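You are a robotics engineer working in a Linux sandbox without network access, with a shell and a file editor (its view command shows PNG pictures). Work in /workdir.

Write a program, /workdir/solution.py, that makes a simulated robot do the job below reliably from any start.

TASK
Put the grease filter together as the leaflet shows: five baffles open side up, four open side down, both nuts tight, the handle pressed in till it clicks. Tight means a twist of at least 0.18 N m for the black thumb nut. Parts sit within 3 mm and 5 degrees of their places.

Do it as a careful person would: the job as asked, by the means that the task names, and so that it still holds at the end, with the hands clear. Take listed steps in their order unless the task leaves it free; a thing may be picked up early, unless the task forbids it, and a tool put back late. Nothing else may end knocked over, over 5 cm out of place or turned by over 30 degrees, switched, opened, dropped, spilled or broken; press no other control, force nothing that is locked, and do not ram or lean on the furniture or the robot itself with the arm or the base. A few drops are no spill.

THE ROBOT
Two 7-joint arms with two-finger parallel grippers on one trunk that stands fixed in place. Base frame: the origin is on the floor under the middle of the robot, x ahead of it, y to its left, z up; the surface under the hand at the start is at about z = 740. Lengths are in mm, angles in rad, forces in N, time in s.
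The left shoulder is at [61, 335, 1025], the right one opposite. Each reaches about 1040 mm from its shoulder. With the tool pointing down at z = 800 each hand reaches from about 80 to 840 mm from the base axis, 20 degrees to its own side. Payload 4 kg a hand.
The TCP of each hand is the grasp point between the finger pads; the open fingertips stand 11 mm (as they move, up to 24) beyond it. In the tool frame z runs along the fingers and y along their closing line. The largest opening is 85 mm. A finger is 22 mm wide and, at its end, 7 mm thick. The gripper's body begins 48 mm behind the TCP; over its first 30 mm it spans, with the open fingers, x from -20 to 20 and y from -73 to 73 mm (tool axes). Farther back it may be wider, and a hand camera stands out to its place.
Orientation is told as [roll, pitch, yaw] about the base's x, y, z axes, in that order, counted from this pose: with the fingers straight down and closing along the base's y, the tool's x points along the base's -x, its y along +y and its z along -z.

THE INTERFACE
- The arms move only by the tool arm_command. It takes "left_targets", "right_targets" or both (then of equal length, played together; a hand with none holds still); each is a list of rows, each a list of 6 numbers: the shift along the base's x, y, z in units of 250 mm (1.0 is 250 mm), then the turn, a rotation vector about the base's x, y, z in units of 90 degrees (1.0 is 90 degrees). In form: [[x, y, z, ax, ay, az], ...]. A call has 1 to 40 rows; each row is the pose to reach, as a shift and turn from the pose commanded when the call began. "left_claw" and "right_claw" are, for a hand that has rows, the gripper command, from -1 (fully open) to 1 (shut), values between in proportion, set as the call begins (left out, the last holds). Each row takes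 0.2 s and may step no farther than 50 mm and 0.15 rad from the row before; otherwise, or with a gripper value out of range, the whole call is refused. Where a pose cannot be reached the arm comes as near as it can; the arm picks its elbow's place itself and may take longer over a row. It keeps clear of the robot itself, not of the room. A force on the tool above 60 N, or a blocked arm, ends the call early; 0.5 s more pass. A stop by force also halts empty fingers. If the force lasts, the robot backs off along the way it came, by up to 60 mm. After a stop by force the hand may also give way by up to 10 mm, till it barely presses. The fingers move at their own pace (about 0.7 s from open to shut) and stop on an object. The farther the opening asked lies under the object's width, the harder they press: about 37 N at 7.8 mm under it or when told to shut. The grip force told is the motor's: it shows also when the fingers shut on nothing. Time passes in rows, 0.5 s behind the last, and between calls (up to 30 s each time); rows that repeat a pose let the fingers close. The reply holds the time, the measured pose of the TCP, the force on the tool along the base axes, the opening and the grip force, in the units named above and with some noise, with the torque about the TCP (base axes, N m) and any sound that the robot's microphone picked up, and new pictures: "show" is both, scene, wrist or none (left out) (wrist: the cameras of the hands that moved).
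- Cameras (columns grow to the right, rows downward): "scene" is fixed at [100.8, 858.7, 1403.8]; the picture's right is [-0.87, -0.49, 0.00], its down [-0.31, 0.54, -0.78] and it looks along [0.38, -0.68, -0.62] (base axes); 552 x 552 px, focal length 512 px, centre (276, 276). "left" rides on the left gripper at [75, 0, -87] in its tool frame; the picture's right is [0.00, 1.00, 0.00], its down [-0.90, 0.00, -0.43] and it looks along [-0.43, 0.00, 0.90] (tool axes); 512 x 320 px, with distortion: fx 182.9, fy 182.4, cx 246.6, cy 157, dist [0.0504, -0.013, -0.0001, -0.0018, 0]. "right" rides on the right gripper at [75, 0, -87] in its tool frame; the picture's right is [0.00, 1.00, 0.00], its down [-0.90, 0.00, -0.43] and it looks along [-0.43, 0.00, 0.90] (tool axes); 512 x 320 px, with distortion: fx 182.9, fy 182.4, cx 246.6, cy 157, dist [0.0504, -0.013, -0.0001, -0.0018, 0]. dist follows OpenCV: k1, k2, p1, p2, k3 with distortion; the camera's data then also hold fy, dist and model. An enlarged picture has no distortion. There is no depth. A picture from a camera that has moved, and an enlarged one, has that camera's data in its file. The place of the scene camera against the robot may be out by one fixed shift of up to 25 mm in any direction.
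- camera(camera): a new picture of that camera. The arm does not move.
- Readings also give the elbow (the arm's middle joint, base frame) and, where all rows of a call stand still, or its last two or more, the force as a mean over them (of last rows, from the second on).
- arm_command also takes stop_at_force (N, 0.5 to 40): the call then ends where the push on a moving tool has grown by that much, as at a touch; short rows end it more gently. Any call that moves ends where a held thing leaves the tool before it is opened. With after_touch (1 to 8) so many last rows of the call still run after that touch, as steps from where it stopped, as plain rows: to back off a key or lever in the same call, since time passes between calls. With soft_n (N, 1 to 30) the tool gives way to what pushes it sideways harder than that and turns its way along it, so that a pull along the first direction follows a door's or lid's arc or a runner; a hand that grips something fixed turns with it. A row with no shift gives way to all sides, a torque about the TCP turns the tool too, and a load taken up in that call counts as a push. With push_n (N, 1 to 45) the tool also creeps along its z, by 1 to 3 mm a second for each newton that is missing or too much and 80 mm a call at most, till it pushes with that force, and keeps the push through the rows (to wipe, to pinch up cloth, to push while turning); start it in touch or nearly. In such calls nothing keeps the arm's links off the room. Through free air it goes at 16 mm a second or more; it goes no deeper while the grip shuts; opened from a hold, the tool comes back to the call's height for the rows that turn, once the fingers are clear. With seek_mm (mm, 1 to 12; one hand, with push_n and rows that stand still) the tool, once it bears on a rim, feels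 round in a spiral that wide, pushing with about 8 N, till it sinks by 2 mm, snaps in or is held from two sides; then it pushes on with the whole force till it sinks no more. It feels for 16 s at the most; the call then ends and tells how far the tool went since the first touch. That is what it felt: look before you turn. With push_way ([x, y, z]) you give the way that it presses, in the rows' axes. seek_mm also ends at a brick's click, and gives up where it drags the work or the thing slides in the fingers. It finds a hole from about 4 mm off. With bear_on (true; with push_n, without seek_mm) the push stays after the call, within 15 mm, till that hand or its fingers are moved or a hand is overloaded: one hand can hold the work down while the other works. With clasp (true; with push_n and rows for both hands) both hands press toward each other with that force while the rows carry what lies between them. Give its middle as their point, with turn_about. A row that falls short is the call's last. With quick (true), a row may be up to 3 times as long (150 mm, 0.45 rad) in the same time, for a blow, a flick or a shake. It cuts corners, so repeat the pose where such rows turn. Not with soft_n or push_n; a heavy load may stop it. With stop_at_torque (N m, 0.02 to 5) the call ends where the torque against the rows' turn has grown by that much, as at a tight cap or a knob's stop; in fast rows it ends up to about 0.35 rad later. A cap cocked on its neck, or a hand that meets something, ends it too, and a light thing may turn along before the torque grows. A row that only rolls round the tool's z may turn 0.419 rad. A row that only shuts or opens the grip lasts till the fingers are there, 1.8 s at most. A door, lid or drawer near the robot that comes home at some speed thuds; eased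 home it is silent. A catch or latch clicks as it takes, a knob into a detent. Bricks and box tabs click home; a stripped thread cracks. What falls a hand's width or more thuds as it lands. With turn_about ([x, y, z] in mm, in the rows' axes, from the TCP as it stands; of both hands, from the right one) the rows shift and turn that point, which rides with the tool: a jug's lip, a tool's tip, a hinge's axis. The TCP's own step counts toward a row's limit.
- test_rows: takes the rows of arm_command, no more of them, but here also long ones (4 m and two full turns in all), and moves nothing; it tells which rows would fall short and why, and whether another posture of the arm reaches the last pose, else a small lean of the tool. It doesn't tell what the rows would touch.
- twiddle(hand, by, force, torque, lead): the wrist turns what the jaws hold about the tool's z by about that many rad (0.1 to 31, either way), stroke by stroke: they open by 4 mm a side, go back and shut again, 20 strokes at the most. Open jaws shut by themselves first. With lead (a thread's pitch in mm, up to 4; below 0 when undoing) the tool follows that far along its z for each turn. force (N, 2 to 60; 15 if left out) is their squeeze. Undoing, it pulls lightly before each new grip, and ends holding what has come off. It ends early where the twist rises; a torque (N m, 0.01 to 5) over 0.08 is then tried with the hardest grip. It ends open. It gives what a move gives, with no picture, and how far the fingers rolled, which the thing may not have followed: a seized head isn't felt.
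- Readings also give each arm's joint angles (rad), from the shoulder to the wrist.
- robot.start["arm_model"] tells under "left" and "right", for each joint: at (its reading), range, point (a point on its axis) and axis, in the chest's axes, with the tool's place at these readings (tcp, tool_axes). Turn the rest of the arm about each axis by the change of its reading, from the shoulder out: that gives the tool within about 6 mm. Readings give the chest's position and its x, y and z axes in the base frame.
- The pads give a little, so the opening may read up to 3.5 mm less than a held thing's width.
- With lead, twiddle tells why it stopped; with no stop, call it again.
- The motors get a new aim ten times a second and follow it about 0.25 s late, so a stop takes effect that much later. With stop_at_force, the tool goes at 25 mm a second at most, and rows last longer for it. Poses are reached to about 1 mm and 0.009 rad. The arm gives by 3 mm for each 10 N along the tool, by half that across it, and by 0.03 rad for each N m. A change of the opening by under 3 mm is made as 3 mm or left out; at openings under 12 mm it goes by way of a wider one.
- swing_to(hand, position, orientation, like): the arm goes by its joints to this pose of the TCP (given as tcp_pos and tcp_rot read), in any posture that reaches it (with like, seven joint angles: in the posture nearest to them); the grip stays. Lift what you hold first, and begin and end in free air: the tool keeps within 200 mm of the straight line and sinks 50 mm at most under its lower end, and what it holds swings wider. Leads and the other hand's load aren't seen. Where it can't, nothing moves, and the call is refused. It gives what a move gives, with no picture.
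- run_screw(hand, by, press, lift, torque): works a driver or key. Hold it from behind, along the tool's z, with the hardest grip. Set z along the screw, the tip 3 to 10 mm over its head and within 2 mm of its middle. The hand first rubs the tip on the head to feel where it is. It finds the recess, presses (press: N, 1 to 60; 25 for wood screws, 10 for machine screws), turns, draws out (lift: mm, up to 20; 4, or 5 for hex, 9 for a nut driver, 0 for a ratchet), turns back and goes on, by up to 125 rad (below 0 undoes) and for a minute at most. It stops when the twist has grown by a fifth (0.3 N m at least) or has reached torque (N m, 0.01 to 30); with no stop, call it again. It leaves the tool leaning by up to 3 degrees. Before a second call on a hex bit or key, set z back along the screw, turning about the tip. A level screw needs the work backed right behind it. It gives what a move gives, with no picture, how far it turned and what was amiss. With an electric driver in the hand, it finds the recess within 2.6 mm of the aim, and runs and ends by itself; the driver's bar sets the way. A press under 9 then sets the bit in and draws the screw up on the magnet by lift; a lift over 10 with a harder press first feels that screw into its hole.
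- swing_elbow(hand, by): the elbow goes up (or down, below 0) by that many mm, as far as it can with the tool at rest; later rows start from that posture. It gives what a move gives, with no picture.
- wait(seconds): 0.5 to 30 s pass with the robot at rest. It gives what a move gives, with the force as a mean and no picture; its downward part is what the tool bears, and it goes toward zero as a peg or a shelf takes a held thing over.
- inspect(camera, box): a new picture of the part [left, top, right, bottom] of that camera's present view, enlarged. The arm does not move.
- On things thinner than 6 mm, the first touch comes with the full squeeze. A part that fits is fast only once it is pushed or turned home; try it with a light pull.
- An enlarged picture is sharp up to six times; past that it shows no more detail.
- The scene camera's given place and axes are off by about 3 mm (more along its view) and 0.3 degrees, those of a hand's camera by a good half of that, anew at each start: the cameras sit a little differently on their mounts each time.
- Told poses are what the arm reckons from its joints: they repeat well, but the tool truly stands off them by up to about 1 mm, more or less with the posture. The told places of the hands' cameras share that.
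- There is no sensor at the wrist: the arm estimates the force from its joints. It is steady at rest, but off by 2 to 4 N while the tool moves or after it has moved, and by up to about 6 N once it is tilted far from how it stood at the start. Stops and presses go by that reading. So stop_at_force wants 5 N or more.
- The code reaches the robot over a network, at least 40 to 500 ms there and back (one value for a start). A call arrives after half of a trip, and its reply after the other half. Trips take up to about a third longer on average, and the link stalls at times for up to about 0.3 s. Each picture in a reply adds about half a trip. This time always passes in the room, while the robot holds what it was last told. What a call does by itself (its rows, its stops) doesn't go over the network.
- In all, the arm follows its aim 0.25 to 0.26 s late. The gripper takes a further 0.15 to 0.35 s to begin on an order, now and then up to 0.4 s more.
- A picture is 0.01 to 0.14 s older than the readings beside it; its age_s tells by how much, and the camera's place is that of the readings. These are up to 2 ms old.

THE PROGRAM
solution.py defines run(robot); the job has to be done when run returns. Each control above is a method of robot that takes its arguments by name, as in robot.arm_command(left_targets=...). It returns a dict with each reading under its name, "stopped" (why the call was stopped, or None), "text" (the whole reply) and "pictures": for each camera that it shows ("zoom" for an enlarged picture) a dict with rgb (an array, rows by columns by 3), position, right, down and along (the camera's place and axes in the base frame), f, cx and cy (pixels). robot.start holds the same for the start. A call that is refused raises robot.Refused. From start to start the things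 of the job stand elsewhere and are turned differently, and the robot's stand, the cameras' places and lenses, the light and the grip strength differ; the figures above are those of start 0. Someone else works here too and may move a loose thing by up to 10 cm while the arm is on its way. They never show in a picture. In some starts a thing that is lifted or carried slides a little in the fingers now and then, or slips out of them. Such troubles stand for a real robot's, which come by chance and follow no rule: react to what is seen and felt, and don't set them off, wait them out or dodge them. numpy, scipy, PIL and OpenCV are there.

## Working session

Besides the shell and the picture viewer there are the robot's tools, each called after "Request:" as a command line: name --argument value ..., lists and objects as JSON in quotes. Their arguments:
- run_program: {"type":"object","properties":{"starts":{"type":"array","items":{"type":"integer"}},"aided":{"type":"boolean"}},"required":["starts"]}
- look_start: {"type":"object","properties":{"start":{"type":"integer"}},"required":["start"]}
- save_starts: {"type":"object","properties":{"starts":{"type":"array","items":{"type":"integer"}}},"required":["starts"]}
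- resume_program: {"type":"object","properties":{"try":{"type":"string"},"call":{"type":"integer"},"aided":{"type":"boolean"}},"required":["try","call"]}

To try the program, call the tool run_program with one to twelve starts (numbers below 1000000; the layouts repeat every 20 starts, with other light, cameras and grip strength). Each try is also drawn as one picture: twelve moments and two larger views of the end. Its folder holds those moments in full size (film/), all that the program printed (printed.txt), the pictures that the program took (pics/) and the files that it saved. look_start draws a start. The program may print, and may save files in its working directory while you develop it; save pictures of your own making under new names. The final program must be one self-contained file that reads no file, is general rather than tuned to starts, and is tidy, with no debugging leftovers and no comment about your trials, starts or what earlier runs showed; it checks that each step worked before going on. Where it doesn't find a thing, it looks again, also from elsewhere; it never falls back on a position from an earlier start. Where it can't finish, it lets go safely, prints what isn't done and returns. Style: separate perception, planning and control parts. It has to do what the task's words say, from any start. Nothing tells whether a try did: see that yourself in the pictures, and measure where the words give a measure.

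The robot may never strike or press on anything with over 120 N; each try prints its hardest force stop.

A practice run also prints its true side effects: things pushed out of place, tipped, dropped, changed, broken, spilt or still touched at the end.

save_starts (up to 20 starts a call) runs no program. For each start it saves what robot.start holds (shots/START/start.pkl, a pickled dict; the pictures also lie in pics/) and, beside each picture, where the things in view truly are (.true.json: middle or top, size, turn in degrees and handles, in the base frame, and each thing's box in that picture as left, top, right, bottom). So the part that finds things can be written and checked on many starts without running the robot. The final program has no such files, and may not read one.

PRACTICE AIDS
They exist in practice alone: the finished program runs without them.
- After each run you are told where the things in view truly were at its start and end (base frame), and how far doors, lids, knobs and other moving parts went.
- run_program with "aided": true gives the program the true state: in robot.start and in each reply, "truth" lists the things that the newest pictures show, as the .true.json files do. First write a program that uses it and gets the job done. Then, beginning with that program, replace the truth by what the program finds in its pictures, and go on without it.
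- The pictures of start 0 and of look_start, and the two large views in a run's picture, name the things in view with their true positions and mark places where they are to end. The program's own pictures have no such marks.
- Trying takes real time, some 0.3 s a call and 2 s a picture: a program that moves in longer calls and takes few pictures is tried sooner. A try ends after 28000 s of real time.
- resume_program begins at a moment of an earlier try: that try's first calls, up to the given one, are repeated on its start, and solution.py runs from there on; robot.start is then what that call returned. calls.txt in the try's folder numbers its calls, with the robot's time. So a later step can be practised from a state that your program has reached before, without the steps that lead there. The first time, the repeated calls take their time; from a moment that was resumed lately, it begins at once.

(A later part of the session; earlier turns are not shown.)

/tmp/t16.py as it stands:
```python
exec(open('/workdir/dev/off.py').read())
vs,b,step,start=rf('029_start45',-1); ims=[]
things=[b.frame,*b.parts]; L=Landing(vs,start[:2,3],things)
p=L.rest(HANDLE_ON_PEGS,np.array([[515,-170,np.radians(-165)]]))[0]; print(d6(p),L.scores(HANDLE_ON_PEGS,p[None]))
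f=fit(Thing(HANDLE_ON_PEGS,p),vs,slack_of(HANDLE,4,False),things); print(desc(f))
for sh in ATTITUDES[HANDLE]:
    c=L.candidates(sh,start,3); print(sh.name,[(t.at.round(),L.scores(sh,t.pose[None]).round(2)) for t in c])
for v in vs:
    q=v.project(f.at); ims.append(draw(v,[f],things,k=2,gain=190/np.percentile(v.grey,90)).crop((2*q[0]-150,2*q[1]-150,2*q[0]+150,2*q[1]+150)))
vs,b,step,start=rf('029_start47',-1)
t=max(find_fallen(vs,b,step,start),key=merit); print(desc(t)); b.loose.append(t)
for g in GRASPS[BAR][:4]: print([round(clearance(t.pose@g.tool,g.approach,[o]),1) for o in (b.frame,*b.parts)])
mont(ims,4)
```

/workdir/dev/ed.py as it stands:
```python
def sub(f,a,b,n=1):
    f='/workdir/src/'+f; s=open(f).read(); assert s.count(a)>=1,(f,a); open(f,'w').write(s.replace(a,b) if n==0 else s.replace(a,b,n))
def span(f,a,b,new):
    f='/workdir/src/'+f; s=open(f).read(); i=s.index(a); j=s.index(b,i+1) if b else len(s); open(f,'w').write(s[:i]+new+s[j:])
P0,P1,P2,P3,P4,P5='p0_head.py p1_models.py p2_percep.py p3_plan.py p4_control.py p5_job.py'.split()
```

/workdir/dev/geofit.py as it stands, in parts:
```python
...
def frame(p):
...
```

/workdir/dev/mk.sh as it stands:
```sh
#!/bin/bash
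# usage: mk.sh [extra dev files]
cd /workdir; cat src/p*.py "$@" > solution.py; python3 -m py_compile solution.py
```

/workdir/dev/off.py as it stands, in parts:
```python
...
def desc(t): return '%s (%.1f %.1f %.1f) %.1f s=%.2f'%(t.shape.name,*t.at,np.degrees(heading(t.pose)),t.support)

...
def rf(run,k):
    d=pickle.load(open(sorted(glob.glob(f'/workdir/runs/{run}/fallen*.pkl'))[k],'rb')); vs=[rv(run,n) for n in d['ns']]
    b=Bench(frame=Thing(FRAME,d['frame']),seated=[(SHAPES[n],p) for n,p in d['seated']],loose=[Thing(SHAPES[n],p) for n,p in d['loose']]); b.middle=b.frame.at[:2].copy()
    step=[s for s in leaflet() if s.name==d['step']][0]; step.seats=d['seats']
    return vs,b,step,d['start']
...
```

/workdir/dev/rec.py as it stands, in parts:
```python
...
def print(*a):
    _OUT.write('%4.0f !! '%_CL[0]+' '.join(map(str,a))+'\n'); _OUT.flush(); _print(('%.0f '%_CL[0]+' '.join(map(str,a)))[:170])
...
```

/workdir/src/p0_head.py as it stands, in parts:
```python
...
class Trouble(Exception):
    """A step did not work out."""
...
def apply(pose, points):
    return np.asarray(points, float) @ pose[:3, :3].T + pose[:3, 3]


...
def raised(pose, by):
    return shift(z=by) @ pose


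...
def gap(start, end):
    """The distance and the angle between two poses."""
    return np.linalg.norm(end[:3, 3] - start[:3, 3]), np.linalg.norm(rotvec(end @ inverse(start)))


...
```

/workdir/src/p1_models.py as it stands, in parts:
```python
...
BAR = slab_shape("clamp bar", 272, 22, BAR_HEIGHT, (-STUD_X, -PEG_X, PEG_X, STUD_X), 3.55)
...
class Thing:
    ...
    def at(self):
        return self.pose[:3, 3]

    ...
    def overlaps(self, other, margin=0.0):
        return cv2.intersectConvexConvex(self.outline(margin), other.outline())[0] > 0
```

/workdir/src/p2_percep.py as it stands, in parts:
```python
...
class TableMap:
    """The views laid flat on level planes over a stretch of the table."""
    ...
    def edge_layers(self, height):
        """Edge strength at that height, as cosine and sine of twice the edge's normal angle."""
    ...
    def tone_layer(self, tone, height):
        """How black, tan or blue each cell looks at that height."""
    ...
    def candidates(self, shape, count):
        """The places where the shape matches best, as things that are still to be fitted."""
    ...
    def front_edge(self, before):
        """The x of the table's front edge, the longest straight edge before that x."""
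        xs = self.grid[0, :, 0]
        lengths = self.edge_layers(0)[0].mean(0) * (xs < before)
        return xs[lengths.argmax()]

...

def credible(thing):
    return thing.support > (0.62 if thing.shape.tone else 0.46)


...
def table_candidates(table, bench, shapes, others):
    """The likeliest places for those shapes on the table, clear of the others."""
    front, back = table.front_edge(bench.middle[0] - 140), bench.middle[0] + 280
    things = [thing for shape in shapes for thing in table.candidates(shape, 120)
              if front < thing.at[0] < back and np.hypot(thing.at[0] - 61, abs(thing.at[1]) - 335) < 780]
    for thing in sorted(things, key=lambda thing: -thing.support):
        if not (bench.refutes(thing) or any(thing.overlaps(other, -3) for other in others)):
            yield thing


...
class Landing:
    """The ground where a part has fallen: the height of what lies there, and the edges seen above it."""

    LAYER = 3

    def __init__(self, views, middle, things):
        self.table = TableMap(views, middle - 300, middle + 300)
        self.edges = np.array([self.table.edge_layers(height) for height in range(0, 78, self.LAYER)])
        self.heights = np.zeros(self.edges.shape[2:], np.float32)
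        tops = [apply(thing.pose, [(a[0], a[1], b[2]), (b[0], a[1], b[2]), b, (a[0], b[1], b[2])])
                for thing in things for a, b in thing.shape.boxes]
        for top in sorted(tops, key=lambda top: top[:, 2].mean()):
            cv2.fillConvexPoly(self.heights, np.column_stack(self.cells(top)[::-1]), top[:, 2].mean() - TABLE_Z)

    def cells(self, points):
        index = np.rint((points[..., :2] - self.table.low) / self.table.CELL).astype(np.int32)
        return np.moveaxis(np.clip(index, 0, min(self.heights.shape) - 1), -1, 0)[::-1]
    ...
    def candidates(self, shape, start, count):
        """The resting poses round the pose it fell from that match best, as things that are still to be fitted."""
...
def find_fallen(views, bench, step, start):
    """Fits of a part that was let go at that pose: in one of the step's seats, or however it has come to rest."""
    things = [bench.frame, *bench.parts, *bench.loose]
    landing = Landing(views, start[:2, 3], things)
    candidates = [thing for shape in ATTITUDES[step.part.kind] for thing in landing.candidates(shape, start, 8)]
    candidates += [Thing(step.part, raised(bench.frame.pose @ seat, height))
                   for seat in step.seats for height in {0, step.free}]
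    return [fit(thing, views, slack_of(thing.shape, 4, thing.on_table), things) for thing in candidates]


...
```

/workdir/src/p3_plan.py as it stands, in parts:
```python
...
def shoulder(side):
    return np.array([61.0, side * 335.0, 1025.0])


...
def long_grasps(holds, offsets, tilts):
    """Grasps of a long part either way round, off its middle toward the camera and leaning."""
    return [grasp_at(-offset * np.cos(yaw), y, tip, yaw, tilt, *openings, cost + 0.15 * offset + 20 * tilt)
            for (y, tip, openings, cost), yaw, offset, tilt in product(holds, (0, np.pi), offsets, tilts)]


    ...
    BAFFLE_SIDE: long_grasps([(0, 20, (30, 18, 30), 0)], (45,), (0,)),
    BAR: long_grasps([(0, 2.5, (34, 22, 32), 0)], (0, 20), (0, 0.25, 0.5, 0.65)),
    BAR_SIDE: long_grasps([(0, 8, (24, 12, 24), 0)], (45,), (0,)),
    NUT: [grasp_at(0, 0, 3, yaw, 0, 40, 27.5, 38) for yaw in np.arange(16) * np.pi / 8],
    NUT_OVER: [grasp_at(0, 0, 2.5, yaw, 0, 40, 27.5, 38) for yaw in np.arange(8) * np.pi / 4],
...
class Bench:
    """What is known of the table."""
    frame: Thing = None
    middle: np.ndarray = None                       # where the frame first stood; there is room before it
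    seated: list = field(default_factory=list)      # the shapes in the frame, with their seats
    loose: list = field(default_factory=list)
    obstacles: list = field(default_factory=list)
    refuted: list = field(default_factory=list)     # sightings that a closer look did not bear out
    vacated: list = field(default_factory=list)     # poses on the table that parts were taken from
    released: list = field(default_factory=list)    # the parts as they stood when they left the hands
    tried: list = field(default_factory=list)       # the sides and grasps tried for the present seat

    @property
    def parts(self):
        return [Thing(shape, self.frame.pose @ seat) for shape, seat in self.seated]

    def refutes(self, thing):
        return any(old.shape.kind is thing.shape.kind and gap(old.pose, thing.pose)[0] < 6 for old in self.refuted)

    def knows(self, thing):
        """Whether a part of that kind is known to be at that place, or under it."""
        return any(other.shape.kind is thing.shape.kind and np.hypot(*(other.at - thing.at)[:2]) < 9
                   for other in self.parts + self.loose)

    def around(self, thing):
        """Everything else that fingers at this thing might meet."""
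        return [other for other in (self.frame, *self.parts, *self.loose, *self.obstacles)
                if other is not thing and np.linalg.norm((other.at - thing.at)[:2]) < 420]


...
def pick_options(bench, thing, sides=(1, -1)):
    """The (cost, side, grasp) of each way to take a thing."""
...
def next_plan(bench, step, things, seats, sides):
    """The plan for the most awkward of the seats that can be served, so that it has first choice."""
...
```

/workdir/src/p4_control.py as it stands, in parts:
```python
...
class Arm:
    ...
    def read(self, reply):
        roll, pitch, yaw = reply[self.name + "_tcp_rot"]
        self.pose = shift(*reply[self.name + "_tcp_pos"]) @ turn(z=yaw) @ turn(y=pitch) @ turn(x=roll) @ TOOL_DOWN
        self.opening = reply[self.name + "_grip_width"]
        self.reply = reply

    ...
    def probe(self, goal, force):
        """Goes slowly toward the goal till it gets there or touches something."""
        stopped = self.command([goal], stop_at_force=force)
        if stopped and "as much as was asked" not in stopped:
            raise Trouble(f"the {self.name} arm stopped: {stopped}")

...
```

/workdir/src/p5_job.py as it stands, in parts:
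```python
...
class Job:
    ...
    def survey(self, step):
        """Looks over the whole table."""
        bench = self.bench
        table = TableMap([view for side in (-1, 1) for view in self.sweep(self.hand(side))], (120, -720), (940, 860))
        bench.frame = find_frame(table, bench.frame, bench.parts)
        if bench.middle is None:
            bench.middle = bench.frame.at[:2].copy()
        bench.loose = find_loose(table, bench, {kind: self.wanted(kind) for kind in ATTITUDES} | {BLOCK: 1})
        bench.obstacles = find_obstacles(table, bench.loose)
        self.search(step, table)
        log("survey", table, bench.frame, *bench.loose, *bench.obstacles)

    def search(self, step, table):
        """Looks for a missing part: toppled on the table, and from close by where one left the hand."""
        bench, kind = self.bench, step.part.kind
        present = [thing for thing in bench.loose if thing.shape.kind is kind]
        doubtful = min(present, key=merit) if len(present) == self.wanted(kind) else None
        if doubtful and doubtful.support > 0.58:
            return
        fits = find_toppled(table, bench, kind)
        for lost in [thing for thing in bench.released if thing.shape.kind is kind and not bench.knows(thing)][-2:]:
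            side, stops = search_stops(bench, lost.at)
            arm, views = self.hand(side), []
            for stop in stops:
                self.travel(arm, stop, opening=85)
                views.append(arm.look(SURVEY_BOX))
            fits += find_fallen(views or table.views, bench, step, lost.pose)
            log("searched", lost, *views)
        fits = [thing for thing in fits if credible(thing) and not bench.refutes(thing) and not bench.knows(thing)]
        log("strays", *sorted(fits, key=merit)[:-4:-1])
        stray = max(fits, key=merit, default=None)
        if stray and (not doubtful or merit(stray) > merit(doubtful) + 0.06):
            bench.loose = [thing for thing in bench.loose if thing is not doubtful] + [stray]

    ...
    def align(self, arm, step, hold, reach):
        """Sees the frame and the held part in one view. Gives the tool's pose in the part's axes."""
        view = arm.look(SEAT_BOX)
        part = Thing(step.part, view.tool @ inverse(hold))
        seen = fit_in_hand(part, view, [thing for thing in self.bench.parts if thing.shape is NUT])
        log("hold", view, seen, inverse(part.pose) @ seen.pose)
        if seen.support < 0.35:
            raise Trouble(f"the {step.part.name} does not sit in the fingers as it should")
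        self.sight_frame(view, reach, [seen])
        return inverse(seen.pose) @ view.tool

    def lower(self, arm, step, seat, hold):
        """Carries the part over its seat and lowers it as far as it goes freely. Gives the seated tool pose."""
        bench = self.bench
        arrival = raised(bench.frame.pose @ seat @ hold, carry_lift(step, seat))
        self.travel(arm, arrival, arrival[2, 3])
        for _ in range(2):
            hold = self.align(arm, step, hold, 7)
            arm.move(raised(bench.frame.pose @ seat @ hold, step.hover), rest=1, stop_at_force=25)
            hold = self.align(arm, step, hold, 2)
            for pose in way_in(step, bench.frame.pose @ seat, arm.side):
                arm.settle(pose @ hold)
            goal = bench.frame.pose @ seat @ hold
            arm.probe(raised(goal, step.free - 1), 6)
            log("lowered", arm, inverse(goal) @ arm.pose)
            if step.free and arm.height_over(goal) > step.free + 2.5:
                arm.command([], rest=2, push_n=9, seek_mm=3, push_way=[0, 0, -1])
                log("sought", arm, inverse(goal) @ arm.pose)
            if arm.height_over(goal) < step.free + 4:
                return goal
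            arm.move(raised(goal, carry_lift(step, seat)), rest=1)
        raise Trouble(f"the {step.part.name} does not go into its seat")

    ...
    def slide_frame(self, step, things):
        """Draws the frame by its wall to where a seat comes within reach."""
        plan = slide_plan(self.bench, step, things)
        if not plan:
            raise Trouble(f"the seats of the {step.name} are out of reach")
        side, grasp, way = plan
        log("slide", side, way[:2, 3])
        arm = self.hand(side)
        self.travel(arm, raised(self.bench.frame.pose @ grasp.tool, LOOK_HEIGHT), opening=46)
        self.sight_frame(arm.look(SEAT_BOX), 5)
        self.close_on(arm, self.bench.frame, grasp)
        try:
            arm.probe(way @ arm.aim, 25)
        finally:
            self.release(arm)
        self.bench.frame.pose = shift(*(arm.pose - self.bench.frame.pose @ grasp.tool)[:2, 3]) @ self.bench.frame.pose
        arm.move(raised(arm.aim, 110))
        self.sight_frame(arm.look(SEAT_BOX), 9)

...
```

```bash
cd /workdir && cp -r src src_029 && cat > /tmp/e1.py <<'EOF'
exec(open('/workdir/dev/ed.py').read())
sub(P2,'''    """The ground where a part has fallen: the height of what lies there, and the edges seen above it."""

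    LAYER = 3

    def __init__(self, views, middle, things):
        self.table = TableMap(views, middle - 300, middle + 300)
        self.edges = np.array([self.table.edge_layers(height) for height in range(0, 78, self.LAYER)])
''','''    """The ground where a part has fallen: the height of what lies there, and the edges of its tone above it."""

    LAYER = 3

    def __init__(self, views, middle, things, tone):
        self.table = TableMap(views, middle - 300, middle + 300)
        self.edges = np.array([self.table.edge_layers(height) for height in range(0, 78, self.LAYER)])
        if tone:
            for k, layers in enumerate(self.edges):
                layers *= maximum_filter(self.table.tone_layer(tone, k * self.LAYER), 3)
''')
sub(P2,'landing = Landing(views, start[:2, 3], things)','landing = Landing(views, start[:2, 3], things, step.part.tone)')
EOF
python3 /tmp/e1.py; sed -i 's/L=Landing(vs,start\[:2,3\],things)/L=Landing(vs,start[:2,3],things,"black")/' /tmp/t16.py; time python3 /tmp/t16.py
cat > /tmp/t17.py <<'EOF'
exec(open('/workdir/dev/off.py').read())
import os
for run in sorted(glob.glob('/workdir/runs/02[6-9]_start*')):
    run=os.path.basename(run)
    for k in range(len(glob.glob(f'/workdir/runs/{run}/fallen*.pkl'))):
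        try: vs,b,step,start=rf(run,k)
        except Exception as e: print(run,k,'x',e); continue
        if not step.part.tone: continue
        t0=time.time(); F=sorted(find_fallen(vs,b,step,start),key=merit)[::-1]; F=[f for f in F if not b.knows(f)]
        print(run,k,start[:3,3].round(),'|',' | '.join(desc(f) for f in F[:3]),'%.0fs'%(time.time()-t0))
EOF
python3 /tmp/t17.py; grep -h -A0 DROP runs/02[89]_start*/log.txt | grep -E "nut|handle"
```

```text
[ 515.   -170.    764.98   -8.22   -1.08 -164.81] [0.22]
handle, on its pegs (514.4 -169.4 769.6) -165.3 s=0.75
handle, on its side [(array([618., -72., 775.]), array([0.24])), (array([614., -48., 778.]), array([0.24])), (array([ 643., -104.,  782.]), array([0.23]))]
handle, in its block [(array([690., -48., 766.]), array([0.32])), (array([ 508., -170.,  760.]), array([0.32])), (array([ 636., -202.,  763.]), array([0.29]))]
handle, on its pegs [(array([ 512., -170.,  765.]), array([0.31])), (array([ 515., -169.,  765.]), array([0.3])), (array([ 634., -202.,  768.]), array([0.29]))]
handle, upside down [(array([703., -54., 783.]), array([0.25])), (array([701., -64., 786.]), array([0.25])), (array([ 619., -200.,  777.]), array([0.24]))]
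clamp bar (482.4 124.8 772.0) -91.9 s=0.75
[0.0, 168.0, 14.9, 118.3, 69.0, 23.1, 4.8, 142.5, 42.8, 92.5]
[0.0, 162.2, 14.9, 118.2, 69.2, 23.2, 5.1, 137.5, 42.9, 91.9]
[0.0, 137.5, 15.0, 105.7, 68.2, 23.8, 5.0, 113.1, 41.6, 85.9]
[0.0, 122.8, 15.2, 91.3, 65.5, 24.3, 4.9, 98.3, 39.7, 73.7]
029_start45 5 [ 662. -101.  818.] | nut (649.3 -103.7 781.4) -8.2 s=0.90 | nut (648.7 -103.6 781.6) 158.2 s=0.89 | nut (649.3 -103.6 781.4) 174.7 s=0.89 7s
029_start45 6 [ 538. -150.  814.] | handle, in its block (514.7 -169.4 764.4) -165.3 s=0.80 | handle, in its block (514.7 -169.5 764.4) -165.3 s=0.80 | handle, on its pegs (514.8 -169.5 769.5) 14.7 s=0.81 13s
029_start45 7 [ 538. -150.  814.] | handle, in its block (514.3 -169.4 764.9) -165.3 s=0.77 | handle, in its block (514.3 -169.3 764.7) -165.3 s=0.76 | handle, on its pegs (514.6 -169.5 769.9) 14.6 s=0.76 13s
029_start45 8 [ 538. -150.  814.] | handle, in its block (514.8 -169.4 764.4) 14.6 s=0.82 | handle, in its block (514.4 -169.4 764.2) -165.3 s=0.81 | handle, on its pegs (514.9 -169.5 769.3) 14.7 s=0.82 13s
029_start45 9 [ 538. -150.  814.] | handle, in its block (514.8 -169.5 764.5) 14.6 s=0.83 | handle, in its block (514.6 -169.5 764.4) 14.6 s=0.82 | handle, on its pegs (514.8 -169.5 769.5) 14.6 s=0.83 12s
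029_start45 10 [ 538. -150.  814.] | handle, in its block (514.6 -169.5 764.2) -165.3 s=0.79 | handle, in its block (514.5 -169.5 764.1) -165.3 s=0.79 | handle, on its pegs (514.6 -169.6 769.2) -165.3 s=0.80 13s
029_start45 11 [ 538. -150.  814.] | handle, in its block (514.6 -169.4 764.5) 14.6 s=0.76 | handle, on its pegs (514.5 -169.2 769.4) 14.8 s=0.76 | handle, on its pegs (514.4 -169.4 769.7) 14.6 s=0.75 13s
029_start46 6 [389. 167. 818.] | nut, upside down (531.0 186.2 761.5) -34.0 s=0.50 | nut, upside down (531.0 186.3 761.6) -34.0 s=0.50 | nut (475.5 182.1 756.8) -0.2 s=0.44 7s
029_start46 7 [504. -44. 818.] | nut (464.0 -29.7 752.6) -1.6 s=0.58 | nut (729.8 -11.4 740.0) 22.2 s=0.55 | nut, upside down (730.2 -10.3 739.7) 17.5 s=0.58 7s
029_start46 8 [389. 167. 818.] | nut, upside down (531.0 186.1 761.5) 147.5 s=0.48 | nut (475.9 184.3 762.3) 7.6 s=0.43 | nut (476.4 185.2 761.3) 21.6 s=0.43 7s
029_start46 9 [504. -44. 818.] | nut, upside down (730.0 -10.3 739.7) 46.3 s=0.61 | nut (724.0 50.8 740.0) -161.7 s=0.53 | nut, upside down (464.6 -18.3 758.7) 2.1 s=0.57 7s
029_start46 10 [389. 167. 818.] | nut (476.4 182.5 757.6) -36.4 s=0.46 | nut (476.6 182.5 757.0) 2.4 s=0.45 | nut, upside down (531.2 186.4 761.8) -130.5 s=0.50 7s
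029_start46 11 [504. -44. 818.] | nut, upside down (731.3 -10.0 739.7) 38.2 s=0.65 | nut (465.3 -29.9 753.7) -0.8 s=0.58 | nut (464.1 -29.6 753.0) -5.2 s=0.56 7s
029_start46 12 [389. 167. 818.] | nut (476.7 182.5 756.1) -174.4 s=0.43 | nut (529.7 186.5 761.9) -176.4 s=0.43 | nut (476.5 182.3 756.3) -176.9 s=0.42 7s
029_start46 13 [504. -44. 818.] | nut, upside down (730.9 -10.0 739.7) -36.1 s=0.62 | nut, upside down (465.0 -18.6 759.6) 5.8 s=0.56 | nut, upside down (464.6 -18.1 759.8) 3.9 s=0.55 7s
029_start46 14 [389. 167. 818.] | nut (477.5 182.1 757.5) -25.3 s=0.48 | nut (476.2 185.2 762.1) -160.8 s=0.45 | nut (476.2 185.5 761.5) -177.8 s=0.45 7s
029_start46 15 [504. -44. 818.] | nut (730.4 -11.7 740.0) -71.1 s=0.57 | nut, upside down (730.3 -10.2 739.7) 21.3 s=0.60 | nut, upside down (718.3 21.3 739.7) -159.4 s=0.60 7s
029_start46 16 [389. 167. 818.] | nut (476.1 183.8 762.8) 84.3 s=0.44 | nut (476.1 184.0 762.6) 87.3 s=0.44 | nut (476.3 193.6 757.9) 174.8 s=0.42 7s
029_start46 17 [504. -44. 818.] | nut (464.5 -29.9 753.4) -1.9 s=0.54 | nut (465.2 -29.3 755.1) -13.2 s=0.50 | nut (418.0 -22.9 762.1) 18.1 s=0.46 7s
029_start49 8 [383. -18. 818.] | nut (452.2 -79.6 760.9) 177.8 s=0.44 | nut (399.6 36.2 770.8) 104.2 s=0.41 | nut (458.5 -75.7 755.0) 165.1 s=0.39 7s
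029_start49 9 [483. 139. 822.] | nut (483.4 132.6 781.9) 105.6 s=0.82 | nut (483.6 133.0 781.8) -82.0 s=0.81 | nut, upside down (483.3 132.9 786.5) 160.7 s=0.82 7s
029_start49 10 [484.  24. 827.] | handle, upside down (528.7 28.5 771.3) -85.5 s=0.82 | handle, upside down (528.7 28.0 771.8) -85.6 s=0.81 | handle, in its block (528.5 28.4 754.2) 94.5 s=0.68 13s
 942 DROP nut [642.7  48.1 801.3] mb nut[644, 49, 796]
1332 DROP nut [344.2 -23.5 818.1] mb nut[325, -17, 747]
1193 DROP nut [ 662.1 -101.1  817.9] [650, -103, 790] yaw -14 tilt 0
1650 DROP nut [409.6 -14.8 818. ] [404, -12, 747] yaw 153 tilt 0
2034 DROP handle, upright [ 537.8 -149.5  814. ] [515, -170, 790] yaw -165 tilt 0
1388 DROP nut [389.3 167.3 818.4] [348, 150, 747] yaw 102 tilt 0
1780 DROP nut [504.3 -43.9 818. ] [466, -26, 759] yaw 1 tilt 90
1411 DROP nut [382.7 -17.6 817.7] [336, -20, 747] yaw -64 tilt 180
1842 DROP nut [483.  139.5 822.3] [483, 133, 790] yaw -13 tilt 0
2272 DROP handle, upright [483.9  23.7 827.3] [529, 28, 790] yaw 94 tilt 180
real	0m16.362s
user	0m16.406s
sys	0m1.736s
```

```bash
cd /workdir && cat > /tmp/e2.py <<'EOF'
exec(open('/workdir/dev/ed.py').read())
sub(P2,'''    front, back = table.front_edge(bench.middle[0] - 140), bench.middle[0] + 280
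    things = [thing for shape in shapes for thing in table.candidates(shape, 120)
              if front < thing.at[0] < back and np.hypot(thing.at[0] - 61, abs(thing.at[1]) - 335) < 780]
    for thing in sorted(things, key=lambda thing: -thing.support):
        if not (bench.refutes(thing) or any(thing.overlaps(other, -3) for other in others)):
            yield thing
''','''    things = [thing for shape in shapes for thing in table.candidates(shape, 120)]
    for thing in sorted(things, key=lambda thing: -thing.support):
        if bench.admits(thing) and not any(thing.overlaps(other, -3) for other in others):
            yield thing
''')
sub(P3,'''    middle: np.ndarray = None                       # where the frame first stood; there is room before it
''','''    middle: np.ndarray = None                       # where the frame first stood; there is room before it
    front: float = 0.0                              # the x of the table's front edge
''')
sub(P3,'''    def refutes(self, thing):
        return any(old.shape.kind is thing.shape.kind and gap(old.pose, thing.pose)[0] < 6 for old in self.refuted)
''','''    def admits(self, thing):
        """Whether a sighting is on the table, within reach, and not one that has been refuted."""
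        return (self.front < thing.at[0] < self.middle[0] + 280
                and min(np.hypot(*(thing.at - shoulder(side))[:2]) for side in (1, -1)) < 780
                and not any(old.shape.kind is thing.shape.kind and gap(old.pose, thing.pose)[0] < 6
                            for old in self.refuted))
''')
sub(P5,'''            bench.middle = bench.frame.at[:2].copy()
''','''            bench.middle = bench.frame.at[:2].copy()
            bench.front = table.front_edge(bench.middle[0] - 140)
''')
sub(P5,'''        fits = [thing for thing in fits if credible(thing) and not bench.refutes(thing) and not bench.knows(thing)]
''','''        fits = [thing for thing in fits if credible(thing, 0.06) and bench.admits(thing) and not bench.knows(thing)]
''')
sub(P2,'''def credible(thing):
    return thing.support > (0.62 if thing.shape.tone else 0.46)
''','''def credible(thing, caution=0.0):
    """Whether a fit is good enough to go by; black parts always find some edges."""
    return thing.support > (0.62 + caution if thing.shape.tone else 0.46)
''')
sub(P3,'''    BAR: long_grasps([(0, 2.5, (34, 22, 32), 0)], (0, 20), (0, 0.25, 0.5, 0.65)),
''','''    BAR: long_grasps([(0, 2.5, (34, 22, 32), 0)], (0, 20), (0, 0.25, 0.5, 0.65))
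    + long_grasps([(0, 7.3, (32, 22, 32), 25)], (0, 20), (0, 0.25)),
''')
sub(P5,'''raise Trouble(f"the seats of the {step.name} are out of reach")''','''raise Trouble(f"no way is found to fit the {step.name}")''')
sub(P5,'''        if seen.support < 0.35:
            raise Trouble(f"the {step.part.name} does not sit''','''        if seen.support < 0.25:
            raise Trouble(f"the {step.part.name} does not sit''')
sub(P5,'''        for _ in range(2):
            hold = self.align(arm, step, hold, 7)''','''        for force in (6, 10):
            hold = self.align(arm, step, hold, 7)''')
sub(P5,'arm.probe(raised(goal, step.free - 1), 6)','arm.probe(raised(goal, step.free - 1), force)')
EOF
python3 /tmp/e2.py; grep -n "refutes" src/*.py dev/*.py; cat > /tmp/t18.py <<'EOF'
exec(open('/workdir/dev/off.py').read())
vs,b,step,start=rf('029_start47',-1)
t=max(find_fallen(vs,b,step,start),key=merit); print(desc(t)); b.loose.append(t)
for c,s,g in pick_options(b,t): print(round(c,1),s,apply(g.tool,[0,0,24]))
p=next_plan(b,step,[t],step.seats,(1,-1)); print(p and (p.cost,p.side))
EOF
python3 /tmp/t18.py; grep -B6 -A3 -E "does not go into|does not sit" runs/02[6-9]_*/log.txt | grep -v "~" | cut -c1-200 | head -70
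```

```text
clamp bar (482.4 124.8 772.0) -91.9 s=0.75
42.9 1 [0.   0.   7.51]
44.4 1 [ 0.05  0.   10.23]
50.6 1 [-19.95   0.    10.23]
42.9 1 [0.   0.   7.51]
47.9 1 [-0.05  0.   10.23]
42.6 1 [20.    0.    7.51]
47.7 1 [19.95  0.   10.23]
42.9 -1 [0.   0.   7.51]
44.4 -1 [ 0.05  0.   10.23]
50.6 -1 [-19.95   0.    10.23]
42.9 -1 [0.   0.   7.51]
53.1 -1 [-0.05  0.   10.23]
42.6 -1 [20.    0.    7.51]
50.5 -1 [19.95  0.   10.23]
(np.float64(43.30629480751885), 1)
runs/028_start45/log.txt- 300 lowered l [504.2 -60.9 817.7] w=2.3 F=[-1.0, 2.2, 5.1] touch [ -5.    4.9 -43.3  -0.2  -0.3  -0.3]
runs/028_start45/log.txt: 302 !! Setback with the outer baffles, open side up: the baffle, open side up does not go into its seat
runs/028_start45/log.txt- 364 survey
runs/028_start45/log.txt-     #61-76
runs/028_start45/log.txt-     <frame [578.8 -90.7 740. ] 175.8 s=0.67>
--
runs/028_start45/log.txt- 464 lowered l [ 491.4 -103.7  804.6] w=2.3 F=[-0.2, -1.1, 1.6] touch [  6.4  -0.3 -29.4  -0.1  -0.1   0.4]
runs/028_start45/log.txt: 465 !! Setback with the outer baffles, open side up: the baffle, open side up does not go into its seat
runs/028_start45/log.txt- 526 survey
runs/028_start45/log.txt-     #84-99
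runs/028_start45/log.txt-     <frame [570.4 -85.8 740. ] 178.3 s=0.68>
--
runs/028_start45/log.txt- 609 lowered l [479.5 -53.7 795.8] w=2.3 F=[0.1, -0.3, 1.6] touch [ -5.7  -5.6 -25.4   0.4   0.1   0.7]
runs/028_start45/log.txt: 610 !! Setback with the outer baffles, open side up: the baffle, open side up does not go into its seat
runs/028_start45/log.txt- 675 survey
runs/028_start45/log.txt-     #107-122
runs/028_start45/log.txt-     <frame [567.9 -76.1 740. ] -175.9 s=0.53>
--
runs/028_start46/log.txt- 402 lowered l [504.7  31.2 787.6] w=36.0 F=[1.8, 0.3, 1.1] touch [  0.4  -0.3 -18.    0.2  -0.1  -0.2]
runs/028_start46/log.txt: 404 !! Setback with the inner baffles, open side up: the baffle, open side up does not go into its seat
runs/028_start46/log.txt- 474 strays <up [456.7 473.  741.2] -0.4 s=0.66> <up [504.2  31.2 743.5] -179.1 s=0.48>(up [ -0. -10.]) <up [405.8 592.8 744.7] -24.2 s=0.48>(up [-6.  4.])
runs/028_start46/log.txt- 474 survey
runs/028_start46/log.txt-     #67-82
--
runs/028_start46/log.txt- 568 lowered l [501.4  47.2 791. ] w=2.4 F=[0.3, 0.6, 0.1] touch [ -0.4  -0.1 -14.7   0.    0.   -0.2]
runs/028_start46/log.txt: 569 !! Setback with the inner baffles, open side up: the baffle, open side up does not go into its seat
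runs/028_start46/log.txt- 639 strays <up [405.9 592.7 741.2] -24.1 s=0.74> <up [405.9 592.7 741.2] -24.1 s=0.74> <up [456.5 473.  741.2] -0.4 s=0.68>
runs/028_start46/log.txt- 639 survey
runs/028_start46/log.txt-     #90-105
--
runs/028_start46/log.txt- 740 lowered l [502.   13.9 789.1] w=2.4 F=[2.3, -0.5, 0.2] touch [  0.3   0.1 -16.7  -0.    0.1   0.2]
runs/028_start46/log.txt: 741 !! Setback with the inner baffles, open side up: the baffle, open side up does not go into its seat
runs/028_start46/log.txt- 813 strays <up [405.9 592.8 741.2] -24.2 s=0.75> <up [498.9  27.4 794.6] 1.0 s=0.51>(up [-1.  9.]) <up [500.   31.5 743.7] -179.5 s=0.49>(up [ -1. -10.])
runs/028_start46/log.txt- 813 survey
runs/028_start46/log.txt-     #113-128
--
runs/028_start46/log.txt- 909 lowered l [524.9  30.8 787.5] w=36.0 F=[0.7, -0.7, 0.0] touch [ -0.    0.7 -18.3  -0.1  -0.2  -0.2]
runs/028_start46/log.txt: 911 !! Setback with the inner baffles, open side up: the baffle, open side up does not go into its seat
runs/028_start46/log.txt- 982 strays <up [405.7 592.7 741.2] -24.2 s=0.72> <down [498.8 -13.9 796.9] -179.1 s=0.64>(up [ -1. -20.]) <down [498.1  20.1 794.6] 0.5 s=0.59>(up [ -1. -33.])
runs/028_start46/log.txt- 982 survey
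runs/028_start46/log.txt-     #136-151
--
runs/029_start49/log.txt- 342 lowered l [483.6 -26.  777.7] w=36.1 F=[1.1, -0.5, 0.5] touch [-0.3  0.1 -6.7  0.  -0.   0.1]
runs/029_start49/log.txt- 343 hold #65 <up [483.6 -27.2 817.7] -2.0 s=0.61> [ 0.1 -0.1 -0.  -0.   0.2  0.1]
runs/029_start49/log.txt- 343 frame #65 <frame [485.   23.5 740.5] 87.7 s=0.89> [-0.1  0.5]
runs/029_start49/log.txt- 346 hold #66 <up [483.7 -26.5 785.3] -2.0 s=0.33> [ 0.2  0.1  0.  -0.   0.   0. ]
runs/029_start49/log.txt: 346 !! Setback with the inner baffles, open side up: the baffle, open side up does not sit in the fingers as it should
runs/029_start49/log.txt- 405 survey
runs/029_start49/log.txt-     #67-82
runs/029_start49/log.txt-     <frame [485.1  24.5 740. ] 87.8 s=0.79>
```

```bash
cd /workdir && dev/mk.sh dev/rec.py
```

```text
(no output)
```

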